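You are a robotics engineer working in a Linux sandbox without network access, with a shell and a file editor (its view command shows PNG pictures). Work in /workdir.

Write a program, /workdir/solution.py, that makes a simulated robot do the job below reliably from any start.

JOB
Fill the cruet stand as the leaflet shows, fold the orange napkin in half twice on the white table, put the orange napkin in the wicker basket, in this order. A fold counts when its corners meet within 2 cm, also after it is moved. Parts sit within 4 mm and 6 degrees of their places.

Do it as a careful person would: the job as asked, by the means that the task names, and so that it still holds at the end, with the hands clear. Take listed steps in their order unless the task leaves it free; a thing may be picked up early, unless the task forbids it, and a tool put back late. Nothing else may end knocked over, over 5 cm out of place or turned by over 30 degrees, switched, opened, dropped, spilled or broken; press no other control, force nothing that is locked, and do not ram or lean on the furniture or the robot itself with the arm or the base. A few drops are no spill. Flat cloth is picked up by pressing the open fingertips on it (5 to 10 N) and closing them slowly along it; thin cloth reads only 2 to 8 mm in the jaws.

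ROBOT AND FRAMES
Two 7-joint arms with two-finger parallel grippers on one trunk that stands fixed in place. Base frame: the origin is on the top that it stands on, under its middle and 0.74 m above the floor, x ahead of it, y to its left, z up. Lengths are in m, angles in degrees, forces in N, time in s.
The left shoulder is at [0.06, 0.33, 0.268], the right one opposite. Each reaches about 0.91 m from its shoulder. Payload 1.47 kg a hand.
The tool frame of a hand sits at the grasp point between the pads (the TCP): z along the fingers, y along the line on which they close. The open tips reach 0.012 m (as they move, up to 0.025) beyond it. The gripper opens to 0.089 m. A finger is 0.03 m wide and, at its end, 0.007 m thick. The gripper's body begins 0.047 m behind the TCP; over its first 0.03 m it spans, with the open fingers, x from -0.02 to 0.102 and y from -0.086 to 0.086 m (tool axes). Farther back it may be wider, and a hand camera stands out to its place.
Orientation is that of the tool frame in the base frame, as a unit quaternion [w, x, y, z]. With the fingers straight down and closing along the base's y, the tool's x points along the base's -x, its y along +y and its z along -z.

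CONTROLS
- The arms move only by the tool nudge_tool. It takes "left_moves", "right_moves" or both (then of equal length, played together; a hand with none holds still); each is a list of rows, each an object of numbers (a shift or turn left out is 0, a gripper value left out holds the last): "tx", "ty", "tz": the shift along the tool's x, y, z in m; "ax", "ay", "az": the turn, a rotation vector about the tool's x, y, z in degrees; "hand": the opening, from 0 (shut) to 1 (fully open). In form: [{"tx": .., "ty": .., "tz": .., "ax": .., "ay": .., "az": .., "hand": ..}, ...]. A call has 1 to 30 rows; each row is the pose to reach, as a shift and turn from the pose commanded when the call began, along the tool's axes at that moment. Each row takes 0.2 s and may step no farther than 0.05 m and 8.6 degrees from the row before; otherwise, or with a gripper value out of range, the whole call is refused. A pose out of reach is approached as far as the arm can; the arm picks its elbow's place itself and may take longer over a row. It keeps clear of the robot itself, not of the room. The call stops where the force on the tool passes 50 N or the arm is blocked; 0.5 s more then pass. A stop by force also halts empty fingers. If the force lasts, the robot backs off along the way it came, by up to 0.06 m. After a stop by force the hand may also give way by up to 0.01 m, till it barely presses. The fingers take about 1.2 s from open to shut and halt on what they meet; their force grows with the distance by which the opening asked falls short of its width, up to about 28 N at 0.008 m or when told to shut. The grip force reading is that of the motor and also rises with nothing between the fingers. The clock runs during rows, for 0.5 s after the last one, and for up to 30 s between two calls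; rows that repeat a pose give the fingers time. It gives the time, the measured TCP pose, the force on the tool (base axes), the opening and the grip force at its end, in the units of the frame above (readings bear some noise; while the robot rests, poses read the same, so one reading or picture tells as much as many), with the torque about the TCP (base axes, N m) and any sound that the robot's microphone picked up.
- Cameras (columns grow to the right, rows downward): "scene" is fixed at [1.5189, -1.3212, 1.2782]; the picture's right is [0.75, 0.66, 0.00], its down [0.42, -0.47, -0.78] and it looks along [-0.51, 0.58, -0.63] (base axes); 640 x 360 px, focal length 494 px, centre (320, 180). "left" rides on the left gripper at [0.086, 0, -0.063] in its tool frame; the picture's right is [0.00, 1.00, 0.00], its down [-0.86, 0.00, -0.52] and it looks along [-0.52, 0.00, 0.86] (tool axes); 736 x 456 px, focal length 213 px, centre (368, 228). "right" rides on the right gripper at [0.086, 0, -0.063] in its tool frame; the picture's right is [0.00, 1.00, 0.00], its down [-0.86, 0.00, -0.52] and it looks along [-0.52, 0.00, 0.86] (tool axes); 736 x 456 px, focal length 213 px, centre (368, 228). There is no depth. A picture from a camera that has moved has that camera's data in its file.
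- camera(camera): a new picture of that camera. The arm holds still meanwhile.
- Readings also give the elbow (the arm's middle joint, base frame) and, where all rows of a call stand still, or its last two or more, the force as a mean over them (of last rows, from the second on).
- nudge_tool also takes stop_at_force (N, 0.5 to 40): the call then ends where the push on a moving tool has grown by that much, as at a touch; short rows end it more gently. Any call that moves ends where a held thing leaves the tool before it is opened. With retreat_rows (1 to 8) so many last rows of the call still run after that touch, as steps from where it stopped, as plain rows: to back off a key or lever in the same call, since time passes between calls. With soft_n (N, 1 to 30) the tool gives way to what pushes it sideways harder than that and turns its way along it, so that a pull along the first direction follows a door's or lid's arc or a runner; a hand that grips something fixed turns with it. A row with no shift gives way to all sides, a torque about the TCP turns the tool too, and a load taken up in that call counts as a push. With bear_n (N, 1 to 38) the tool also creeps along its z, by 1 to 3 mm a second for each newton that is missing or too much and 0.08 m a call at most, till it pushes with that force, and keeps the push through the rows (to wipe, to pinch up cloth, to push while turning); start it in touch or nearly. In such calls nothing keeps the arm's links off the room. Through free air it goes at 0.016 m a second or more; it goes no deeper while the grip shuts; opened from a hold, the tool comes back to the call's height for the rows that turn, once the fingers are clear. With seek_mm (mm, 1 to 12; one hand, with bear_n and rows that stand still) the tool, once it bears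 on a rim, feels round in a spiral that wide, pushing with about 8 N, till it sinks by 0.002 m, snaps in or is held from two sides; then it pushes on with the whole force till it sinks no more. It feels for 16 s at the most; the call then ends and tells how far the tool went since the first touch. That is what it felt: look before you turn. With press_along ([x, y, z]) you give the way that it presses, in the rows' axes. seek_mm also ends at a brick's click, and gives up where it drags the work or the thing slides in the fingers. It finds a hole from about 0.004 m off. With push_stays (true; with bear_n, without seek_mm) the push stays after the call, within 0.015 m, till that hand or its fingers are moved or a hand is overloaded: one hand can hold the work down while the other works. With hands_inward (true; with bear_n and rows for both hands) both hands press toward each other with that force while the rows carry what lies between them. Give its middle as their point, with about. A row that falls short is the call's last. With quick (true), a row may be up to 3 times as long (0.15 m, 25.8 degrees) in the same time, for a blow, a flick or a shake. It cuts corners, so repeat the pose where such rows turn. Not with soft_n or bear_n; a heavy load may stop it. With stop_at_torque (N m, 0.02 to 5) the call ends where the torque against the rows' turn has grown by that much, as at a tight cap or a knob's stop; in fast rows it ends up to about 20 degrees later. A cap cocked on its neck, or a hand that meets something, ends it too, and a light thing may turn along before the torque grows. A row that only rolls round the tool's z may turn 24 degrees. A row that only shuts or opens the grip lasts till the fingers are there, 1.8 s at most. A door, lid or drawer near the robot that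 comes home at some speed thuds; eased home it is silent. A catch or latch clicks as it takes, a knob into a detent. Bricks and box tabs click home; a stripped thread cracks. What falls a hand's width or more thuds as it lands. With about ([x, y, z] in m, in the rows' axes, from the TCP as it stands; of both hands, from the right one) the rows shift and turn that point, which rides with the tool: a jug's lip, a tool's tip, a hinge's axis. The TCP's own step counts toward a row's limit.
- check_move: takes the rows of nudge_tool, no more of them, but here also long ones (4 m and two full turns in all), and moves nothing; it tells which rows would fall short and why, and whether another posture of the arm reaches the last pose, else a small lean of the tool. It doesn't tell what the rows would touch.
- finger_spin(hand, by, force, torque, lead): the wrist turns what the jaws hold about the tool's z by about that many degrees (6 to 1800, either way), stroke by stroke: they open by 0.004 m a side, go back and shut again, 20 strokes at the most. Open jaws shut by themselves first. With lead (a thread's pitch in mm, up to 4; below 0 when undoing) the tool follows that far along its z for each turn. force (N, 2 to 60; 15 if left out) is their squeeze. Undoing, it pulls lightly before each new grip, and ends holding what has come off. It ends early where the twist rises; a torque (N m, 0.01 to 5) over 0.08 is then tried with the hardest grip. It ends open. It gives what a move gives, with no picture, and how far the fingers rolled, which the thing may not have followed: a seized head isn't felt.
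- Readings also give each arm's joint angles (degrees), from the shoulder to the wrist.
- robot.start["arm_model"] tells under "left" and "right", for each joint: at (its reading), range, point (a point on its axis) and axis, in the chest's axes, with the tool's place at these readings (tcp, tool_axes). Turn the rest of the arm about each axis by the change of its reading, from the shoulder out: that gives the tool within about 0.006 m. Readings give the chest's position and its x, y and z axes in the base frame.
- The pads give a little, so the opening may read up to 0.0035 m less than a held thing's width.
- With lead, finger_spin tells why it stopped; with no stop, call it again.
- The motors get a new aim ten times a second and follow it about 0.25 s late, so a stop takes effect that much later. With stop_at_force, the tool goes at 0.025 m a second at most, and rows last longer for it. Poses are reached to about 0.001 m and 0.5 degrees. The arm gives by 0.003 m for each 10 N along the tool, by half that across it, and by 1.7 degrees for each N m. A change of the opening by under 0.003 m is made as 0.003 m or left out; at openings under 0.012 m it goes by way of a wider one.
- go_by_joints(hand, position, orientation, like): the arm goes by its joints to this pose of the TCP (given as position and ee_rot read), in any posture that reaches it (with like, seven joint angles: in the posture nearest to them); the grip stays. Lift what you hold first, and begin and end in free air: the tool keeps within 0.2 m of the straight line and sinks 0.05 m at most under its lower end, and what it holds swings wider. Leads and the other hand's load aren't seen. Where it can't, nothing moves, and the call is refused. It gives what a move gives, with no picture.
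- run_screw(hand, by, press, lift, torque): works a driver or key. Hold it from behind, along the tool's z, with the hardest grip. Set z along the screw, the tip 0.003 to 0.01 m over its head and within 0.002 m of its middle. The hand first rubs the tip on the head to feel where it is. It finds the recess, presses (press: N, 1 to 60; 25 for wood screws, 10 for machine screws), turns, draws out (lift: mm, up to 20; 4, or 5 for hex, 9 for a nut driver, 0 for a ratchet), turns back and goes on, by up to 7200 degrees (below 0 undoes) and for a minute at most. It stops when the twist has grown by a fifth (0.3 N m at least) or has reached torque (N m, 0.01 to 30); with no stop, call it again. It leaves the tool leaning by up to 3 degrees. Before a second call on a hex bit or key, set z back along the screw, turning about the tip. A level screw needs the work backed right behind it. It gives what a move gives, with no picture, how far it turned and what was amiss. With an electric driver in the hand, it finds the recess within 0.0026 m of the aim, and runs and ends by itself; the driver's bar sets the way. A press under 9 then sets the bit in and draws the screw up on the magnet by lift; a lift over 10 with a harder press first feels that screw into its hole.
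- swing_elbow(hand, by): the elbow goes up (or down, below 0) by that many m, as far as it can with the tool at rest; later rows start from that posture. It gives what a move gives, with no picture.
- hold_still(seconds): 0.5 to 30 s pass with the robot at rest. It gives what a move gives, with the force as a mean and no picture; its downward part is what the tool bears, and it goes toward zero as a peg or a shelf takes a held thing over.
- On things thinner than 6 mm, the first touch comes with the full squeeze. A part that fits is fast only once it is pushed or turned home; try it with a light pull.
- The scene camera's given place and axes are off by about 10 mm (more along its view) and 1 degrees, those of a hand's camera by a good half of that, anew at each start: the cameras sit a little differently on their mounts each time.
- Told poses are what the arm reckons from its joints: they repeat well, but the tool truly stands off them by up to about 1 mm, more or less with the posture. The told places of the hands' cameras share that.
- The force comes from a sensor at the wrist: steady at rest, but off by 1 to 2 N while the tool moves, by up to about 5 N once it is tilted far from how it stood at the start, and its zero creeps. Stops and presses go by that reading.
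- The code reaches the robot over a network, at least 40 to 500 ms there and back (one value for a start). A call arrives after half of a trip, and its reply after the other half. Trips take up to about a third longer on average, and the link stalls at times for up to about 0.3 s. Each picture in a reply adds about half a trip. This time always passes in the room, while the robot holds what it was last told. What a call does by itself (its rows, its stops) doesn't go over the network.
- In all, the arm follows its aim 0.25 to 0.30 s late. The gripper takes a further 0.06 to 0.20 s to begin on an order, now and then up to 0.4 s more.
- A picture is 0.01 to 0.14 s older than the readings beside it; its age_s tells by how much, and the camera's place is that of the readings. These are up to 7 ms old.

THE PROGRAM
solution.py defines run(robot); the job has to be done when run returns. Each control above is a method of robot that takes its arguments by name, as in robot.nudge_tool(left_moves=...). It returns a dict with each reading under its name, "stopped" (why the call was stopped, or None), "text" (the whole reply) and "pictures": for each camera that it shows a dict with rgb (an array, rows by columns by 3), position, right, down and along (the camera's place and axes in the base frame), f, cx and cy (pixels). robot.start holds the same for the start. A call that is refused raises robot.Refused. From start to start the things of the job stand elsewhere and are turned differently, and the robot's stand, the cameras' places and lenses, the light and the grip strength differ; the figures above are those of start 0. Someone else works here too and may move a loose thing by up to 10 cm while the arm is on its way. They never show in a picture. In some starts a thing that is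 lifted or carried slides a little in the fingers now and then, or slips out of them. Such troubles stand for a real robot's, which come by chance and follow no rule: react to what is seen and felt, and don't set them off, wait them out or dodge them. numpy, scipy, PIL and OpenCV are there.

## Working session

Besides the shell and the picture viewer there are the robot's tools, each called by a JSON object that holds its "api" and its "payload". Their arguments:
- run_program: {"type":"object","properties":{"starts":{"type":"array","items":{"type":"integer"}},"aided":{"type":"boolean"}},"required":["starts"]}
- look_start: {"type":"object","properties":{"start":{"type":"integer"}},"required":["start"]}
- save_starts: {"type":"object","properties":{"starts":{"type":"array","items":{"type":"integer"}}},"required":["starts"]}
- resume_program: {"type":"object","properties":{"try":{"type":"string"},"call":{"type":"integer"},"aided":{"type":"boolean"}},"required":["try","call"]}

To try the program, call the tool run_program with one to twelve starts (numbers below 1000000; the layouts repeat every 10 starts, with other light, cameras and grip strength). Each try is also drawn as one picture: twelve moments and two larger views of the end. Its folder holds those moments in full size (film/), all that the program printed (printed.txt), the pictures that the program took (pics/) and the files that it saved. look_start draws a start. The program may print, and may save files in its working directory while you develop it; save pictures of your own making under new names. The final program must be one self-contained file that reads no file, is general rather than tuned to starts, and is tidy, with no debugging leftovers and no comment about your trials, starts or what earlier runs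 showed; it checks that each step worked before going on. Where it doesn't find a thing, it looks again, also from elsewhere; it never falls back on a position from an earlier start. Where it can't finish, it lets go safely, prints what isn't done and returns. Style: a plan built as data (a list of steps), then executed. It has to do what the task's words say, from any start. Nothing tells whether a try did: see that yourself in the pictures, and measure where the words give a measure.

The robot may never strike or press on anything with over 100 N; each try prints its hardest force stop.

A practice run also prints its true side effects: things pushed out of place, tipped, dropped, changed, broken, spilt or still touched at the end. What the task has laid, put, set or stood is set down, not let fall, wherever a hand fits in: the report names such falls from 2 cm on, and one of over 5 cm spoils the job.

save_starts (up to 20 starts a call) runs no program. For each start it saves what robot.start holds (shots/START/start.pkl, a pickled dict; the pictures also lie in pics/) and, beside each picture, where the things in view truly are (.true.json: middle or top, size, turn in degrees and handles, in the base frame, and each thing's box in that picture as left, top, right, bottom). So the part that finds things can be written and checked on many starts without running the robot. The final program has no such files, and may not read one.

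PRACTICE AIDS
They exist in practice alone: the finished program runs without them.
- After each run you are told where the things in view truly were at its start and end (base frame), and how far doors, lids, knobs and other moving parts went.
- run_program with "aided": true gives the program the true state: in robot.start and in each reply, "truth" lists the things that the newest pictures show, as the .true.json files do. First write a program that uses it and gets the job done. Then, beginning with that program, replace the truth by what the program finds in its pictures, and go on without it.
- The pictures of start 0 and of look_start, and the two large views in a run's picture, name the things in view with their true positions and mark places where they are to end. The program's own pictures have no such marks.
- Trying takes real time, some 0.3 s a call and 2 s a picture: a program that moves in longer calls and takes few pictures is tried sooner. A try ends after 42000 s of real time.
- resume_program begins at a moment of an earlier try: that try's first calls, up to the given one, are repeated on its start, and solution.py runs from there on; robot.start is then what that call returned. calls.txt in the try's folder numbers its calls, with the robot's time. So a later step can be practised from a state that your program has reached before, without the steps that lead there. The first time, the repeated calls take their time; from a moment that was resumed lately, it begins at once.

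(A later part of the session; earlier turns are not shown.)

View /tmp/a.png

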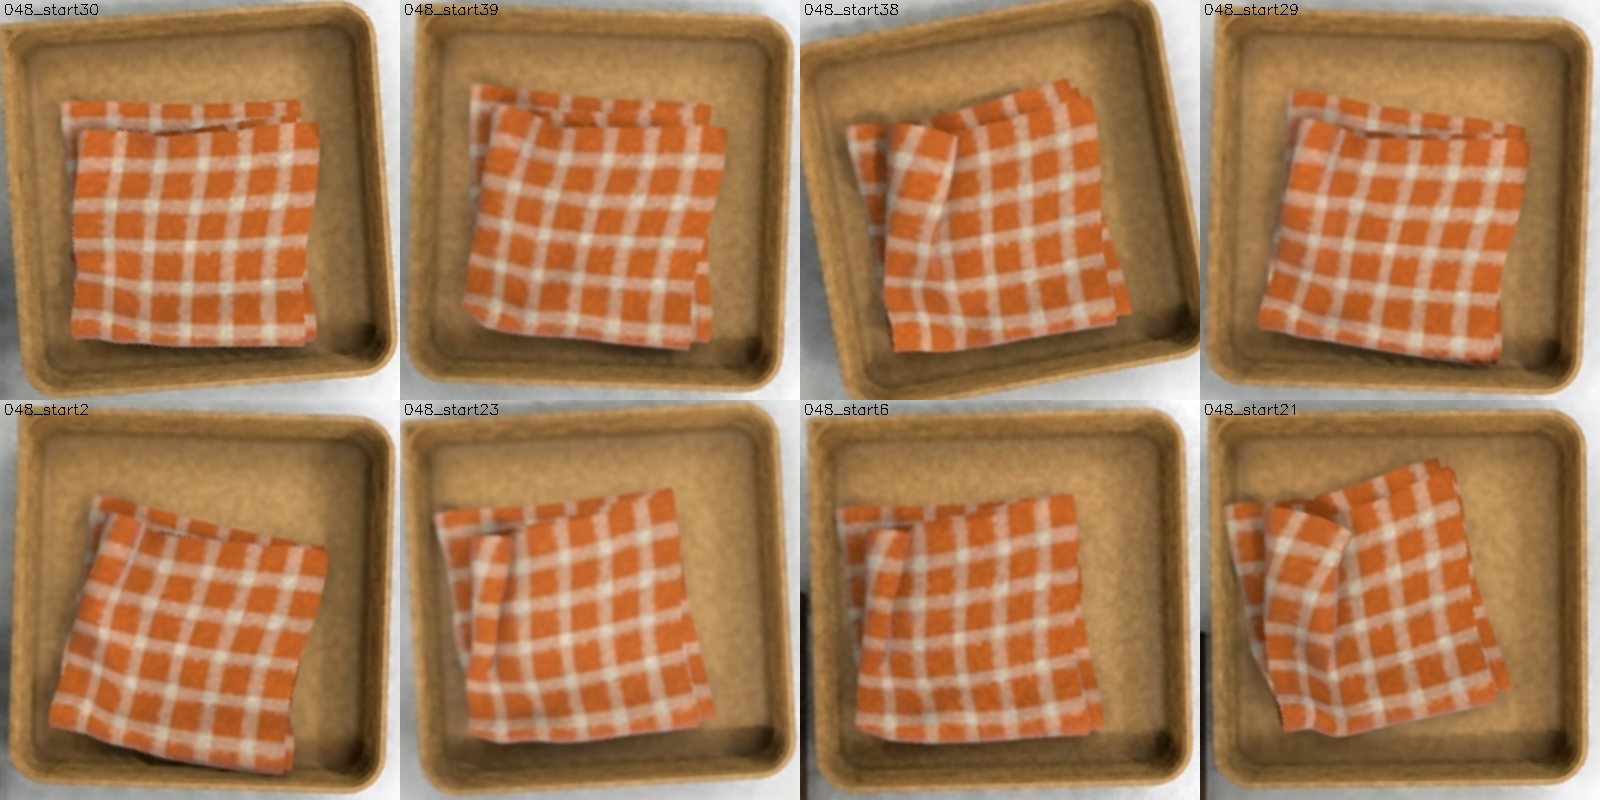

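```bash
cd /workdir; wc -l src/*.py; cat src/a_base.py
```

```text
  293 src/a_base.py
  114 src/b_view.py
  170 src/c_find.py
  143 src/d_cruetfind.py
   78 src/e_clothfind.py
  118 src/f_eyes.py
  352 src/g_cruets.py
  148 src/h_fingers.py
  230 src/i_napkin.py
   44 src/j_plan.py
 1690 total
import itertools
from collections import namedtuple

import cv2
import numpy as np
from scipy import ndimage
from scipy.optimize import least_squares
from scipy.spatial import KDTree
from scipy.spatial.transform import Rotation

# ------------------------------------------------------------------ the robot

HANDS = ("left", "right")
SHOULDER = {"left": np.array([0.06, 0.33, 0.268]), "right": np.array([0.06, -0.33, 0.268])}
FULL_OPENING, FINGER_WIDTH, FINGER_END = 0.089, 0.03, 0.007
TIP = 0.025                  # how far nearly shut fingertips reach beyond the TCP
WRIST_BACK, WRIST_SIDE = 0.247, 0.076
UPPER_ARM, FOREARM = 0.2977, 0.3511
LEAST_ARM_RISE = {"left": 15.0, "right": 19.5}   # the elbows stay this far up, to pass over things
UP = np.array([0.0, 0.0, 1.0])
MOUNT_SPREAD = np.array([0.005] * 3 + [0.008] * 3)   # how far a hand camera may sit off its told place

Pose = namedtuple("Pose", "p R")


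class Trouble(Exception):
    """A step did not work out."""


class Slipped(Trouble):
    """A held thing left the fingers."""


def heading(degrees):
    return np.array([np.cos(np.radians(degrees)), np.sin(np.radians(degrees))])


def bearing(v):
    return float(np.degrees(np.arctan2(v[1], v[0])))


def wrap(degrees):
    return (degrees + 180.0) % 360.0 - 180.0


def unit(v):
    return v / (np.linalg.norm(v, axis=-1, keepdims=True) + 1e-12)


def spin(degrees):
    return Rotation.from_euler("z", degrees, degrees=True).as_matrix()


def tip_over(lean):
    """The turn that tips the vertical toward the level vector lean (its length in degrees)."""
    return Rotation.from_rotvec([-lean[1], lean[0], 0.0], degrees=True).as_matrix()


def attitude(camera_side, lean=(0.0, 0.0)):
    """Fingers down, the camera toward the bearing camera_side, the wrist leaning by lean."""
    return tip_over(lean) @ spin(camera_side) @ np.diag([1.0, -1.0, -1.0])


def lean_of(axis):
    """The lean of an upward axis, as tip_over takes it."""
    return unit(axis[:2]) * np.degrees(np.arccos(np.clip(axis[2], -1, 1)))


def side_and_lean(R):
    lean = lean_of(-R[:, 2])
    return bearing(tip_over(lean).T @ R[:, 0]), lean


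def at_tip(point, R):
    return Pose(np.asarray(point, float) - TIP * R[:, 2], R)


def tip_of(pose):
    return pose.p + TIP * pose.R[:, 2]


def lowest(pose):
    """The height of the fingertips' lowest edge."""
    return tip_of(pose)[2] - FINGER_WIDTH / 2 * abs(pose.R[2, 0])


def shifted(pose, by):
    return Pose(pose.p + by, pose.R)


def elbow_and_wrist(hand, flange, axis=UP):
    """Where the arm's joints are, from its shoulder and with the elbow up, for a hand along axis behind flange."""
    flange = flange - SHOULDER[hand]
    wrist = flange - WRIST_SIDE * unit(flange - (flange @ axis) * axis)
    d = np.linalg.norm(wrist)
    cosine = (UPPER_ARM ** 2 + d ** 2 - FOREARM ** 2) / (2 * UPPER_ARM * d)
    rise = np.arccos(np.clip(cosine, -1, 1)) + np.arcsin(wrist[2] / d)
    return UPPER_ARM * np.r_[np.cos(rise) * unit(wrist[:2]), np.sin(rise)], wrist


def within_reach(hand, pose, rise=None):
    """Whether the arm holds the pose with its upper arm rising enough, and not folded tight."""
    elbow, wrist = elbow_and_wrist(hand, pose.p - WRIST_BACK * pose.R[:, 2], pose.R[:, 2])
    return (0.17 < np.linalg.norm(wrist) < 0.635
            and np.degrees(np.arcsin(elbow[2] / UPPER_ARM)) >= (rise or LEAST_ARM_RISE[hand]))


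def reaching(hand, tip, side, lean=(0.0, 0.0), pitch_only=False):
    """The pose with the fingertips at tip, leaning no more beyond lean than the arm needs.

    With pitch_only the line between the fingertips keeps its slope.
    """
    tip = np.asarray(tip, float)
    home = (SHOULDER[hand] - tip)[:2]
    far = np.linalg.norm(home) > 0.45
    way = unit(home) * (1 if far else -1)
    if pitch_only:
        way = heading(side) * np.sign(heading(side) @ way if far else heading(side)[1] * SHOULDER[hand][1])
    for more in range(0, 46, 2):
        pose = at_tip(tip, attitude(side, lean + way * more))
        room = np.linalg.norm((pose.p - WRIST_BACK * pose.R[:, 2] - SHOULDER[hand])[:2])
        if within_reach(hand, pose) and room > (0.245 if tip[2] < 0.2 else 0.2):
            return shifted(pose, UP * FINGER_WIDTH / 2 * abs(pose.R[2, 0]))
    raise Trouble(f"the {hand} hand cannot reach {tip.round(2)}")


def between(a, b, count):
    turn = Rotation.from_matrix(a.R.T @ b.R).as_rotvec()
    return [Pose(a.p + (b.p - a.p) * k / count,
                 a.R @ Rotation.from_rotvec(turn * k / count).as_matrix())
            for k in range(1, count + 1)]


def rows_needed(a, b, step):
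    angle = np.degrees(Rotation.from_matrix(a.R.T @ b.R).magnitude())
    return max(1, int(np.ceil(max(np.linalg.norm(b.p - a.p) / step, angle / 8.0))))


class Arms:
    """The robot's controls, in terms of poses in the base frame."""

    def __init__(self, robot):
        self.robot = robot
        self.state = dict(robot.start)

    def call(self, control, **arguments):
        try:
            reply = getattr(self.robot, control)(**arguments)
        except self.robot.Refused as refusal:
            raise Trouble(f"{control} was refused: {refusal}")
        self.state.update(reply)
        return reply

    def pose(self, hand):
        w, x, y, z = self.state[hand + "_ee_rot"]
        return Pose(np.array(self.state[hand + "_position"], float),
                    Rotation.from_quat([x, y, z, w]).as_matrix())

    def opening(self, hand):
        return self.state[hand + "_opening"]

    def settle(self, hand, **options):
        """Stand still for a moment; returns the force and the torque on the tool."""
        self.call("nudge_tool", **{hand + "_moves": [{}] * 4}, **options)
        return self.wrench(hand)

    def wrench(self, hand):
        return np.array([self.state[hand + "_wrist_force"], self.state[hand + "_torque"]], float)

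    def _row(self, hand, goal, opening):
        now = self.pose(hand)
        shift = now.R.T @ (goal.p - now.p)
        turn = Rotation.from_matrix(now.R.T @ goal.R).as_rotvec(degrees=True)
        row = dict(zip(("tx", "ty", "tz", "ax", "ay", "az"), map(float, (*shift, *turn))))
        if opening is not None:
            row["hand"] = min(1.0, opening / FULL_OPENING)
        return row

    def follow(self, waypoints, step=0.04, opening=None, **options):
        """Lead the hands together through waypoints, each a dict of hand: Pose.

        Returns whether a touch that was asked for (stop_at_force) ended the move.
        """
        last = {hand: self.pose(hand) for hand in waypoints[0]}
        path = []
        for waypoint in waypoints:
            count = max(rows_needed(last[h], waypoint[h], step) for h in last)
            legs = {h: between(last[h], waypoint[h], count) for h in last}
            path += [{h: legs[h][k] for h in last} for k in range(count)]
            last = waypoint
        for part in np.array_split(np.arange(len(path)), -(-len(path) // 20)):
            moves = {h + "_moves": [self._row(h, path[k][h], opening) for k in part] for h in last}
            stopped = self.call("nudge_tool", **moves, **options)["stopped"]
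            if stopped and "left the tool" in stopped:
                raise Slipped(stopped)
            if stopped and "as was asked" in stopped:
                return True
            if stopped:
                raise Trouble(stopped)
        for hand, goal in last.items():
            if np.linalg.norm(self.pose(hand).p - goal.p) > 0.015:
                raise Trouble(f"the {hand} hand fell short of its goal")
        return False

    def move(self, hand, *poses, **options):
        return self.follow([{hand: pose} for pose in poses], **options)

    def arc(self, hand, goal, count=8):
        """Poses from here to goal that turn the hand the way round that its wrist joint allows."""
        now = self.pose(hand)
        (side0, lean0), (side1, lean1) = side_and_lean(now.R), side_and_lean(goal.R)
        out0, out1 = (bearing(pose.p - SHOULDER[hand]) for pose in (now, goal))
        joint = self.state[hand + "_joint angles"][6] * (1 if hand == "left" else -1)
        rough = wrap(side1 - out1) - joint + out1 - out0
        turn = rough + wrap(side1 - side0 - rough)
        return [Pose(now.p + (goal.p - now.p) * t, attitude(side0 + turn * t, lean0 + (lean1 - lean0) * t))
                for t in np.arange(1, count + 1) / count]

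    def glide(self, goals, opening=None):
        """Take the hands through free air to their goals, a dict of hand: Pose."""
        arcs = {hand: self.arc(hand, goal) for hand, goal in goals.items()}
        self.release([dict(zip(arcs, poses)) for poses in zip(*arcs.values())], step=0.045, opening=opening)
        for hand in goals:
            self.raise_elbow(hand)

    def release(self, waypoints, **options):
        """Follow waypoints with hands that are meant to hold nothing."""
        try:
            self.follow(waypoints, **options)
        except Slipped:
            self.follow(waypoints[-1:], **options)

    def rise(self, hand, height, opening=None):
        """Bring the fingertips straight up to at least this height."""
        now = self.pose(hand)
        tip = tip_of(now)
        if tip[2] < height - 0.005:
            top = shifted(now, UP * (height - tip[2]))
            if not within_reach(hand, top):
                top = reaching(hand, tip_of(top), *side_and_lean(now.R))
            first = shifted(now, UP * min(0.05, height - tip[2]))
            self.release([{hand: first}, {hand: top}], step=0.025, opening=opening)

    def grip(self, hands, opening):
        row = {"hand": min(1.0, opening / FULL_OPENING)}
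        self.call("nudge_tool", **{hand + "_moves": [row] for hand in hands})

    def raise_elbow(self, hand):
        """Swing the elbow back up if it has wandered to one side."""
        elbow = np.array(self.state[hand + "_elbow"]) - SHOULDER[hand]
        pose = self.pose(hand)
        out = unit((pose.p - WRIST_BACK * pose.R[:, 2] - SHOULDER[hand])[:2])
        if abs(out[0] * elbow[1] - out[1] * elbow[0]) > 0.25 * abs(elbow[2]):
            self.call("swing_elbow", hand=hand, by=0.15)


# ------------------------------------------------------------------ the things

# A kind's outline lists (height, radius); hoops are its level edges: height, radius and the angle round
# from the front to which they show; paint is the span of heights that bears its colour; cap is the
# height, radius and colour of a circle on its top. It is held at the height grasp, or at waist if it has fallen.
Kind = namedtuple("Kind", "outline hoops paint cap radius height grasp grasp_width waist")
METAL, WOOD = (0.5, 0.5, 0.5), (0.35, 0.26, 0.19)
BOTTLE = Kind(((0.01, 0.0225), (0.062, 0.0225), (0.086, 0.0095), (0.1, 0.0092)),
              ((0.1, 0.0105, 80), (0.108, 0.0105, 150)),
              (0.035, 0.08), (0.109, 0.008, METAL), 0.0225, 0.128, 0.102, 0.021, 0.043)
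SHAKER = Kind(((0.015, 0.016), (0.059, 0.016)), ((0.051, 0.016, 75), (0.0595, 0.016, 140)),
              (0.024, 0.046), (0.062, 0.012, METAL), 0.016, 0.066, 0.045, 0.032, 0.036)
CUP = Kind(((0.01, 0.016), (0.045, 0.016)), ((0.045, 0.016, 125), (0.045, 0.0125, 50)),
           (0.02, 0.04), (0.06, 0.007, WOOD), 0.016, 0.066, 0.039, 0.032, 0.031)
Cruet = namedtuple("Cruet", "name kind colour ring")
PAD = 0.013                  # the grasp height of a cruet lies this far beyond the TCP

# The stand in its own frame: x from the handle toward the small rings.
BOARD_HALF, BOARD_TOP, RING_TOP = np.array([0.0678, 0.1097]), 0.012, 0.0317
RINGS = ([(-0.0236, 0.072 * k, 0.0252) for k in (-1, 0, 1)]
         + [(0.0424, 0.056 * k, 0.0187) for k in (-1.5, -0.5, 0.5, 1.5)])
HANDLE = np.array([(-0.063, y, z) for y, z in ((-0.036, 0.012), (-0.036, 0.143), (-0.03, 0.155), (-0.018, 0.16),
                                               (0.018, 0.16), (0.03, 0.155), (0.036, 0.143), (0.036, 0.012))])

# What the leaflet shows, in its order; colours are red, green and blue as shares of the table's white.
LEAFLET = [Cruet("oil bottle", BOTTLE, (0.58, 0.5, 0.02), 0),
           Cruet("green sauce bottle", BOTTLE, (0.18, 0.4, 0.1), 1),
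           Cruet("vinegar bottle", BOTTLE, (0.36, 0.08, 0.09), 2),
           Cruet("salt shaker", SHAKER, (0.68, 0.68, 0.7), 3),
           Cruet("pepper shaker", SHAKER, (0.18, 0.16, 0.14), 4),
           Cruet("paprika shaker", SHAKER, (0.55, 0.19, 0.05), 5),
           Cruet("toothpick holder", CUP, (0.15, 0.22, 0.46), 6)]
TRAY_FLOOR, TRAY_RIM = 0.004, 0.012
TRAVEL_HEIGHT = 0.18         # fingertips this high pass over the stand and the bottles
BASKET_HALF, BASKET_RIM = np.array([0.12, 0.12]), 0.038
NAPKIN_HALF = 0.1715
WORK_AREA = (0.2, 0.86, -0.72, 0.78)
```

```bash
cd /workdir; cat src/i_napkin.py
```

```text
# ------------------------------------------------------------------ the napkin

INSET = 0.065                # how far from its corners the napkin is taken for the first fold
BEYOND = (-0.001, 0.006)  # how far past the far hem the left and the right hand aim
STAGGER = 0.008              # how far to the right they aim, so that the layers end flush on that side
SLACK = 0.0
INSETS2 = (0.09, 0.11, 0.11, 0.125, 0.09)
SHORT2, LATERAL2, HIGH = 0.05, 0.002, 0.11


def rectangle(half, place):
    """Points round the edge of a rectangle."""
    along, edge = np.linspace(-1, 1, 13), np.ones(13)
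    points = np.vstack([np.c_[along, edge], np.c_[along, -edge], np.c_[edge, along], np.c_[-edge, along]])
    return points * half @ spin(place[2])[:2, :2].T + place[:2]


def room_for(half, place, obstacles):
    """How far a rectangle at place keeps from the points obstacles."""
    return box_distance((obstacles - place[:2]) @ spin(place[2])[:2, :2], half).min()


def arms_gap(left_grip, right_grip):
    """How far the right wrist keeps from the left forearm, with both hands upright over the table."""
    elbow, wrist = elbow_and_wrist("left", np.r_[left_grip, 0.33])
    return np.linalg.norm(np.cross(np.r_[right_grip, 0.33] - SHOULDER["left"] - wrist, unit(elbow - wrist)))


class Napkin:
    """Folds the napkin and puts it away; the left hand does all but the first fold alone."""

    hand = "left"

    def __init__(self, arms, eyes):
        self.arms, self.eyes, self.fingers = arms, eyes, Fingers(arms)
        self.middle, self.facing = None, 0.0

    def see(self, height=0.22):
        """Look down on the napkin; returns it as a Cloth."""
        eyes = self.eyes
        for attempt in range(5):
            if self.middle is None:
                self.middle = eyes.search(self.hand, spot_napkin, "napkin")
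            view = eyes.look_down(self.hand, self.middle, min(0.33, height + 0.03 * attempt))
            rim, true_edge = napkin_rim(view, self.middle, eyes.basket)
            if rim is None:
                self.middle = None
                continue
            cloth = Cloth(rim, self.facing)
            self.middle, self.facing = cloth.middle, cloth.turn
            eyes.table_edge = eyes.table_edge or find_table_edge(view)
            if true_edge.all():
                return cloth
        raise Trouble("the napkin does not show as a whole")

    def see_basket(self):
        eyes = self.eyes
        for _ in range(3):
            if eyes.basket is not None:
                spot = eyes.basket[:2] + [-0.05, 0.08]
                eyes.basket = find_basket(eyes.look_down(self.hand, spot, 0.24))
                if eyes.basket is not None:
                    return eyes.basket
            eyes.basket = eyes.search(self.hand, find_basket, "basket")
        raise Trouble("the basket does not show clearly")

    def obstacles(self):
        eyes = self.eyes
        return np.vstack([rectangle(BASKET_HALF, eyes.basket), rectangle(BOARD_HALF, eyes.stand),
                          SHOULDER["left"][:2] + 0.07 * np.array([heading(a) for a in range(0, 360, 15)]),
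                          np.c_[np.linspace(0, 0.9, 60), np.full(60, eyes.table_edge + 0.005)]])

    def bring(self, cloth, goal, height=0.22):
        """Slide the napkin to goal (its middle's x, y and its turn); returns it as it then lies."""
        obstacles = self.obstacles()
        for _ in range(4):
            start = np.r_[cloth.middle, cloth.turn]
            if np.linalg.norm((goal - start) * [1, 1, 0.003]) < 0.012:
                return cloth
            via = detour(start, goal, lambda place: room_for(cloth.size / 2, place, obstacles), 0.03)
            offset = [0, 0, -10 - (start[2] + goal[2]) / 2]
            self.fingers.slide(self.hand, [start + offset, via + offset, goal + offset])
            self.middle, self.facing = goal[:2], goal[2]
            cloth = self.see(height)
        raise Trouble("the napkin does not slide to where it is needed")

    def take(self, pinch, cloth, hems, inward, side):
        """Pinch up the hems, if the napkin still lies as cloth; returns whether they are held."""
        fingers = self.fingers
        fingers.poise(pinch, hems, inward, side)
        hems = {hand: self._hem_close_up(hand, cloth, hem, inward) for hand, hem in hems.items()}
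        if any(hem is None for hem in hems.values()):
            return False
        at = fingers.poise(pinch, hems, inward, side)
        if fingers.pinch(pinch, at, inward):
            return True
        fingers.spread(hems, -inward, 0.03)
        fingers.stroke(hems, -inward * 0.025)
        return False

    def _hem_close_up(self, hand, cloth, hem, inward):
        """Where the hem is, as seen from just above it; None if the napkin has been moved."""
        rim, true_edge = napkin_rim(self.eyes.look(hand), cloth.middle, self.eyes.basket)
        near = [] if rim is None else rim[true_edge & (np.linalg.norm(rim - hem, axis=1) < 0.1)]
        if len(near) < 30 or np.percentile(KDTree(cloth.rim).query(near)[0], 70) > 0.012:
            return None
        depth, aside = ((near - hem) @ spin(bearing(inward))[:2, :2]).T
        depth = depth[np.abs(aside) < 0.02]
        return hem + inward * np.percentile(depth, 10) if len(depth) > 10 else None

    def _bench(self):
        """The place for the first fold: clear of things, and within easy reach of both hands."""
        eyes, left, right = self.eyes, SHOULDER["left"][:2], SHOULDER["right"][:2]
        half = np.full(2, NAPKIN_HALF)
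        basket, stand = rectangle(BASKET_HALF, eyes.basket), rectangle(BOARD_HALF, eyes.stand)
        best = None
        for place in map(np.array, itertools.product(
                np.arange(0.35, 0.5, 0.005), np.arange(eyes.table_edge - 0.4, eyes.table_edge - 0.2, 0.005),
                range(-35, 1, 5))):
            h = NAPKIN_HALF
            left_grip, right_grip, right_end, *outermost = place[:2] + np.array([
                (0.019 - h, h - INSET), (0.019 - h, INSET - h), (h + 0.02, INSET - h),
                (0.019 - h, h - INSET + 0.11), (h, h - INSET + 0.11), (-h, h + 0.01)]) @ spin(place[2])[:2, :2].T
            room = room_for(half, place, basket)
            beyond = np.linalg.norm(np.vstack([basket, stand]) - right_end, axis=1).min()
            slack = [room - 0.024, room_for(half, place, stand) - 0.03, room_for(half, place, left[None]) - 0.11,
                     eyes.table_edge - 0.025 - max(y for _, y in outermost), np.linalg.norm(right_grip - left) - 0.16,
                     beyond - 0.033, arms_gap(left_grip, right_grip) - 0.128]
            stretch = np.linalg.norm(right_end - right)
            cost = (100 * np.maximum(np.negative(slack), 0).sum() + 2 * max(0, 0.035 - room)
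                    + 6 * max(0, 0.044 - beyond)
                    + 10 * max(0, 0.255 - np.linalg.norm(left_grip - left))
                    + 2 * max(0, right_grip[1] - left[1])
                    + max(stretch, 0.62) + 5 * max(0, stretch - 0.76)
                    + 1.5 * max(np.linalg.norm(right_grip - right), 0.69)
                    + 0.02 * np.linalg.norm(place[:2] - self.middle) + 0.0003 * abs(place[2]))
            if best is None or cost < best[0]:
                best = cost, place
        return best[1]

    def fold_once(self):
        """Lay the near hem over onto the far one, with both hands."""
        arms, eyes = self.arms, self.eyes
        eyes.park("right")
        self.see_basket()
        for _ in range(4):
            cloth = self.see(0.28)
            if eyes.table_edge is None:
                eyes.table_edge = eyes.search(self.hand, find_table_edge, "table's edge")
            cloth = self.bring(cloth, self._bench(), 0.26)
            near_right, near_left, far_right, far_left = (cloth.corner(a, b) for a in (-1, 1) for b in (-1, 1))
            side = bearing(near_left - near_right + far_left - far_right)
            forward, across = heading(side - 90), heading(side)
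            hems = {"left": near_left - INSET * across, "right": near_right + INSET * across}
            far = {"left": far_left + (far_right - far_left) * INSET / (2 * NAPKIN_HALF) + BEYOND[0] * forward,
                   "right": far_right + (far_left - far_right) * INSET / (2 * NAPKIN_HALF) + BEYOND[1] * forward}
            if arms.pose("right").p[1] < -0.25:
                arms.glide({"right": reaching("right", [0.5, -0.2, 0.31], 90)})
            if self.take(SINGLE_HEM, cloth, hems, forward, side):
                break
            self._clear_right_hand()
        else:
            raise Trouble("the napkin's hem could not be picked up")
        grips = {hand: tip_of(arms.pose(hand))[:2] for hand in HANDS}
        ends = {hand: grips[hand] + forward * ((far[hand] - grips[hand]) @ forward) - STAGGER * across
                for hand in HANDS}
        self.fingers.lay_over(ends, forward, side, 0.0065, 0.036, 0.036, slack=SLACK)
        self._clear_right_hand()
        self.middle = self.middle + forward * NAPKIN_HALF / 2
        self._check_size(self.see(), (NAPKIN_HALF, 2 * NAPKIN_HALF))

    def _clear_right_hand(self):
        self.arms.rise("right", 0.24)
        self.eyes.park("right")

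    def _check_size(self, cloth, size):
        self.cloth = cloth
        if np.abs(cloth.size - size - 0.008).max() > 0.025:
            raise Trouble("the folded napkin measures %.0f by %.0f cm" % tuple(100 * cloth.size))

    def fold_again(self):
        """Lay the right end over onto the left one."""
        cloth, hand = self.cloth, self.hand
        for inset in INSETS2:
            cloth = self.bring(cloth, np.array([0.44, self.eyes.table_edge - 0.325, 0.0]))
            start, end = cloth.corner(1, -1), cloth.corner(1, 1)
            forward = unit(end - start)
            side = bearing(forward) - 90
            hem = start + inset * unit(cloth.corner(-1, -1) - start)
            if self.take(DOUBLE_HEM, cloth, {hand: hem}, forward, side):
                break
            cloth = self.see()
        else:
            raise Trouble("the napkin's end could not be picked up")
        end = end + heading(side) * ((hem - start) @ heading(side) + LATERAL2)
        self.fingers.lay_over({hand: end}, forward, side, 0.0075, SHORT2, 0.025)
        self.middle = self.middle + forward * NAPKIN_HALF / 2
        self._check_size(self.see(0.17), (NAPKIN_HALF, NAPKIN_HALF))

    def put_in_basket(self):
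        """Take the napkin by the corner where its creases meet, and draw it in over the rim."""
        arms, hand = self.arms, self.hand
        for _ in range(4):
            basket = self.see_basket()
            frame = spin(basket[2])[:2, :2]
            cloth = self.bring(self.see(0.17), np.r_[basket[:2] + frame @ [0.0, 0.292], basket[2] + 40], 0.17)
            forward = heading(cloth.turn - 135)
            corner = cloth.corner(-1, -1)
            corner = corner + forward * ((cloth.rim - corner) @ forward).max()
            if self.take(CLOSED_CORNER, cloth, {hand: corner}, -forward, cloth.turn - 45):
                break
        else:
            raise Trouble("the folded napkin could not be picked up")
        grip, via = tip_of(arms.pose(hand))[:2], basket[:2] + frame @ [0.03, 0.07]
        diagonal = heading(basket[2] - 135)
        end = basket[:2] + diagonal * (0.132 - CLOSED_CORNER.depth)

        def at(place, height, turned=1.0):
            return reaching(hand, np.r_[place, height], cloth.turn - 45 + turned * (basket[2] - cloth.turn))

        arms.move(hand, at(grip, 0.04, 0), step=0.008)
        arms.move(hand, at(grip + 0.01 * forward, 0.075, 0), at((grip + via) / 2, HIGH, 0), at(via, HIGH, 0.6),
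                  at(end - 0.075 * diagonal, HIGH), step=0.012)
        arms.move(hand, at(end - 0.025 * diagonal, 0.055), at(end, 0.018), step=0.01)
        self.fingers.spread([hand], diagonal, 0.036)
        rim, _ = napkin_rim(self.eyes.look_down(hand, basket[:2], 0.2), basket[:2])
        if rim is None or box_distance((rim - basket[:2]) @ frame, BASKET_HALF).max() > 0.005:
            raise Trouble("the napkin does not lie inside the basket")
```

```bash
cd /workdir; cat src/h_fingers.py src/j_plan.py
```

```text
# ------------------------------------------------------------------ handling cloth

# A pinch sets one finger on the cloth (depth in from the hem) and the other on the table (outside it).
# The hand is rolled till the load on the two, from -1 (all on the inner) to 1 (all on the outer), lies
# within balance. The outer finger then sweeps the hem up against the inner one, pressing with bear.
Pinch = namedtuple("Pinch", "depth outside thickness bear balance follow reads")
SINGLE_HEM = Pinch(0.0465, 0.006, 0.001, 6, (-0.35, 0.35), 1.0, (0.0012, 0.006))
DOUBLE_HEM = Pinch(0.041, 0.008, 0.0014, 6, (-0.4, 0.4), 1.0, (0.0036, 0.008))
CLOSED_CORNER = Pinch(0.042, 0.012, 0.0015, 8, (-0.6, -0.1), 0.7, (0.0015, 0.03))


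HOP = 0.005


class Fingers:
    """Slides, pinches and lays cloth."""

    def __init__(self, arms):
        self.arms = arms
        self.table = dict.fromkeys(HANDS, 0.0)   # the height at which each hand last felt the table

    def slide(self, hand, places):
        """Press on the cloth and lead it through places, each its middle's x, y and the hand's side."""
        def over(place, height):
            return reaching(hand, np.r_[place[:2], height], place[2], pitch_only=True)

        arms = self.arms
        arms.glide({hand: reaching(hand, np.r_[places[0][:2], 0.16], places[0][2])}, 0.07)
        arms.move(hand, over(places[0], 0.06), over(places[0], 0.025))
        arms.move(hand, over(places[0], 0.0), step=0.008)
        arms.settle(hand, bear_n=5)
        for here, there in zip(places, places[1:]):
            height = lowest(arms.pose(hand))
            count = max(1, int(abs(there[2] - here[2]) / 4))
            arms.move(hand, *[over(here + (there - here) * k / count, height) for k in range(1, count + 1)],
                      step=0.02, bear_n=5)
        arms.rise(hand, 0.12)

    def poise(self, pinch, hems, inward, side):
        """Bring the hands over their places at the hems; returns their poses as a function of height."""
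        opening = pinch.depth + pinch.outside
        middles = {hand: hem + inward * (pinch.depth - opening / 2) for hand, hem in hems.items()}
        roll = -inward * np.degrees(np.arctan(pinch.thickness / (opening + FINGER_END)))

        def at(height):
            return {hand: reaching(hand, np.r_[middle, height], side, roll, True) for hand, middle in middles.items()}

        if max(np.linalg.norm(self.arms.pose(hand).p[:2] - middles[hand]) for hand in hems) > 0.04 or \
                max(abs(wrap(side_and_lean(self.arms.pose(hand).R)[0] - side)) for hand in hems) > 20:
            self.arms.glide({hand: reaching(hand, np.r_[middle, TRAVEL_HEIGHT], side)
                             for hand, middle in middles.items()}, opening)
        self.arms.follow([at(0.06)], step=0.03, opening=opening)
        return at

    def pinch(self, pinch, at, inward):
        """Take up the hems; returns whether each hand holds as much cloth as it should."""
        arms, opening, hands = self.arms, pinch.depth + pinch.outside, list(at(0.03))
        arms.follow([at(0.032)], step=0.03)
        if any(abs(arms.opening(hand) - opening) > 0.002 for hand in hands):
            arms.grip(hands, opening)
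        arms.follow([at(0.008 + pinch.thickness + finger_reach(opening) - TIP)], step=0.008)
        self._level(pinch, hands, inward)
        for hand in hands:
            self.table[hand] = lowest(arms.pose(hand)) + TIP - finger_reach(opening) - 0.0006
        arms.call("nudge_tool", **{hand + "_moves": self._sweep(pinch, hand, inward) for hand in hands},
                  bear_n=pinch.bear)
        ease = [{"tz": -rise, "hand": 0.0} for rise in (0.002, 0.004, 0.005, 0.005, 0.006, 0.006)]
        arms.call("nudge_tool", **{hand + "_moves": ease for hand in hands})
        return all(pinch.reads[0] <= arms.opening(hand) <= pinch.reads[1] for hand in hands)

    def _level(self, pinch, hands, inward):
        arms, opening = self.arms, pinch.depth + pinch.outside
        unloaded = {hand: arms.wrench(hand) for hand in hands}
        rolls = dict.fromkeys(hands, 0.0)
        for attempt in range(10):
            moves = {hand + "_moves": [{"ax": rolls[hand]}] * (4 if attempt else 6) for hand in hands}
            arms.call("nudge_tool", **moves, bear_n=pinch.bear, push_stays=True)
            for hand in hands:
                R = arms.pose(hand).R
                force, torque = arms.wrench(hand) - unloaded[hand]
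                torque -= np.cross(R[:, 2] * finger_reach(opening), force)
                sense = np.sign(R[:2, 1] @ inward)
                balance = sense * (torque @ R[:, 0]) / max(force[2], 2) / (opening / 2 + 0.003)
                good = balance <= pinch.balance[1] and (balance >= pinch.balance[0] or attempt >= 5)
                error = np.clip(balance - np.mean(pinch.balance), -1, 1)
                rolls[hand] = 0.0 if good else float(sense * error * 0.035 / (opening + FINGER_END))
            if not any(rolls.values()):
                return

    def _sweep(self, pinch, hand, inward):
        """Rows that shut the hand while its inner fingertip stays put and the outer one stays on the table."""
        R, start = self.arms.pose(hand).R, self.arms.opening(hand)
        sense = np.sign(R[:2, 1] @ inward)
        drop = max(0.0, np.tan(np.radians(-inward @ side_and_lean(R)[1]))) * (
            pinch.depth + pinch.outside + FINGER_END)

        def fingertip(opening):
            return np.array([0, sense * opening / 2, pinch.follow * finger_reach(opening)])

        def slope(opening):
            return np.degrees(np.arctan(drop / (opening + FINGER_END)))

        rows = []
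        for opening in np.linspace(start, 0, int(start / 0.005) + 1)[1:]:
            roll = -sense * (slope(max(opening, 0.02)) - slope(start))
            x, y, z = fingertip(start) - Rotation.from_euler("x", roll, degrees=True).apply(fingertip(opening))
            rows.append({"tx": x, "ty": y, "tz": z, "ax": roll,
                         "hand": max(opening, 0.014) / FULL_OPENING if opening else 0.0})
        return rows + rows[-1:] * 3

    def spread(self, hands, forward, opening):
        """Open the hands so that the rear finger stays put and the other one pushes the hem forward."""
        moves = {}
        for hand in hands:
            R, rows = self.arms.pose(hand).R, []
            for width in np.linspace(0.004, opening, 6)[1:]:
                x, y, z = R.T @ np.r_[forward * width / 2, abs(R[2, 1]) * width / 2]
                rows.append({"tx": x, "ty": y, "tz": z, "hand": max(width, 0.014) / FULL_OPENING})
            moves[hand + "_moves"] = rows + rows[-1:] * 2
        self.arms.call("nudge_tool", **moves)

    def stroke(self, hands, way, rise=0.03):
        """Brush the standing hems over: level along way, then up."""
        poses = {hand: self.arms.pose(hand) for hand in hands}
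        self.arms.release([{hand: shifted(pose, np.r_[way * share, z]) for hand, pose in poses.items()}
                           for share, z in ((0, HOP), (0.55, HOP), (1, 0), (1, rise))], step=0.008)

    def lay_over(self, ends, forward, side, height, short, stroke, slack=0.0):
        """Lift the pinched hems and lay them over, so that they come to lie at ends."""
        arms = self.arms
        starts = {hand: tip_of(arms.pose(hand))[:2] for hand in ends}
        inward = {"left": heading(side) * -slack, "right": heading(side) * slack}

        def at(places, ahead, z):
            return {hand: reaching(hand, np.r_[place + forward * ahead + inward[hand], z + self.table[hand]], side)
                    for hand, place in places.items()}

        arms.follow([at(starts, 0, 0.04)], step=0.008)
        arms.follow([at(starts, 0.015, 0.08), at(starts, 0.06, 0.14)], step=0.02)
        arms.follow([at(ends, -back, back - 0.033) for back in (0.16, 0.12, 0.085)], step=0.02)
        last = {hand: shifted(pose, np.r_[-forward * (short + 0.02), 0])
                for hand, pose in at(ends, 0.02, height).items()}
        arms.follow([at(ends, -0.06, 0.03), last], step=0.01)
        self.spread(ends, forward, 0.03)
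        self.stroke(ends, forward * stroke)
        arms.release([at(ends, -0.08, 0.17)], step=0.03)


# ------------------------------------------------------------------ the plan

Step = namedtuple("Step", "what action arguments", defaults=[()])


def make_plan(arms):
    eyes = Eyes(arms)
    cruets, napkin = Cruets(arms, eyes), Napkin(arms, eyes)
    return [Step("find the cruet stand", eyes.calibrate),
            Step("find the cruets", cruets.survey),
            *[Step(f"put the {cruet.name} in its ring", cruets.put_in_stand, (cruet,)) for cruet in LEAFLET],
            Step("fold the napkin in half", napkin.fold_once),
            Step("fold the napkin in half again", napkin.fold_again),
            Step("put the napkin in the basket", napkin.put_in_basket)]


def let_go(arms):
    """Set down whatever the hands still hold, and lift them clear."""
    for hand in HANDS:
        try:
            if arms.state[hand + "_finger_force"] > 8:
                now = arms.pose(hand)
                arms.move(hand, shifted(now, -UP * max(0.0, tip_of(now)[2] - 0.01)), step=0.01, stop_at_force=3)
                arms.grip([hand], arms.opening(hand) + 0.02)
            arms.rise(hand, TRAVEL_HEIGHT)
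        except Trouble as trouble:
            print(f"The {hand} hand could not be taken clear: {trouble}")


def run(robot):
    arms = Arms(robot)
    plan = make_plan(arms)
    for number, step in enumerate(plan):
        try:
            step.action(*step.arguments)
        except Trouble as trouble:
            print(f"Could not {step.what}: {trouble}")
            print("Not done: " + "; ".join(later.what for later in plan[number:]))
            break
    else:
        print("The stand is filled, and the napkin lies folded in the basket.")
    let_go(arms)
```

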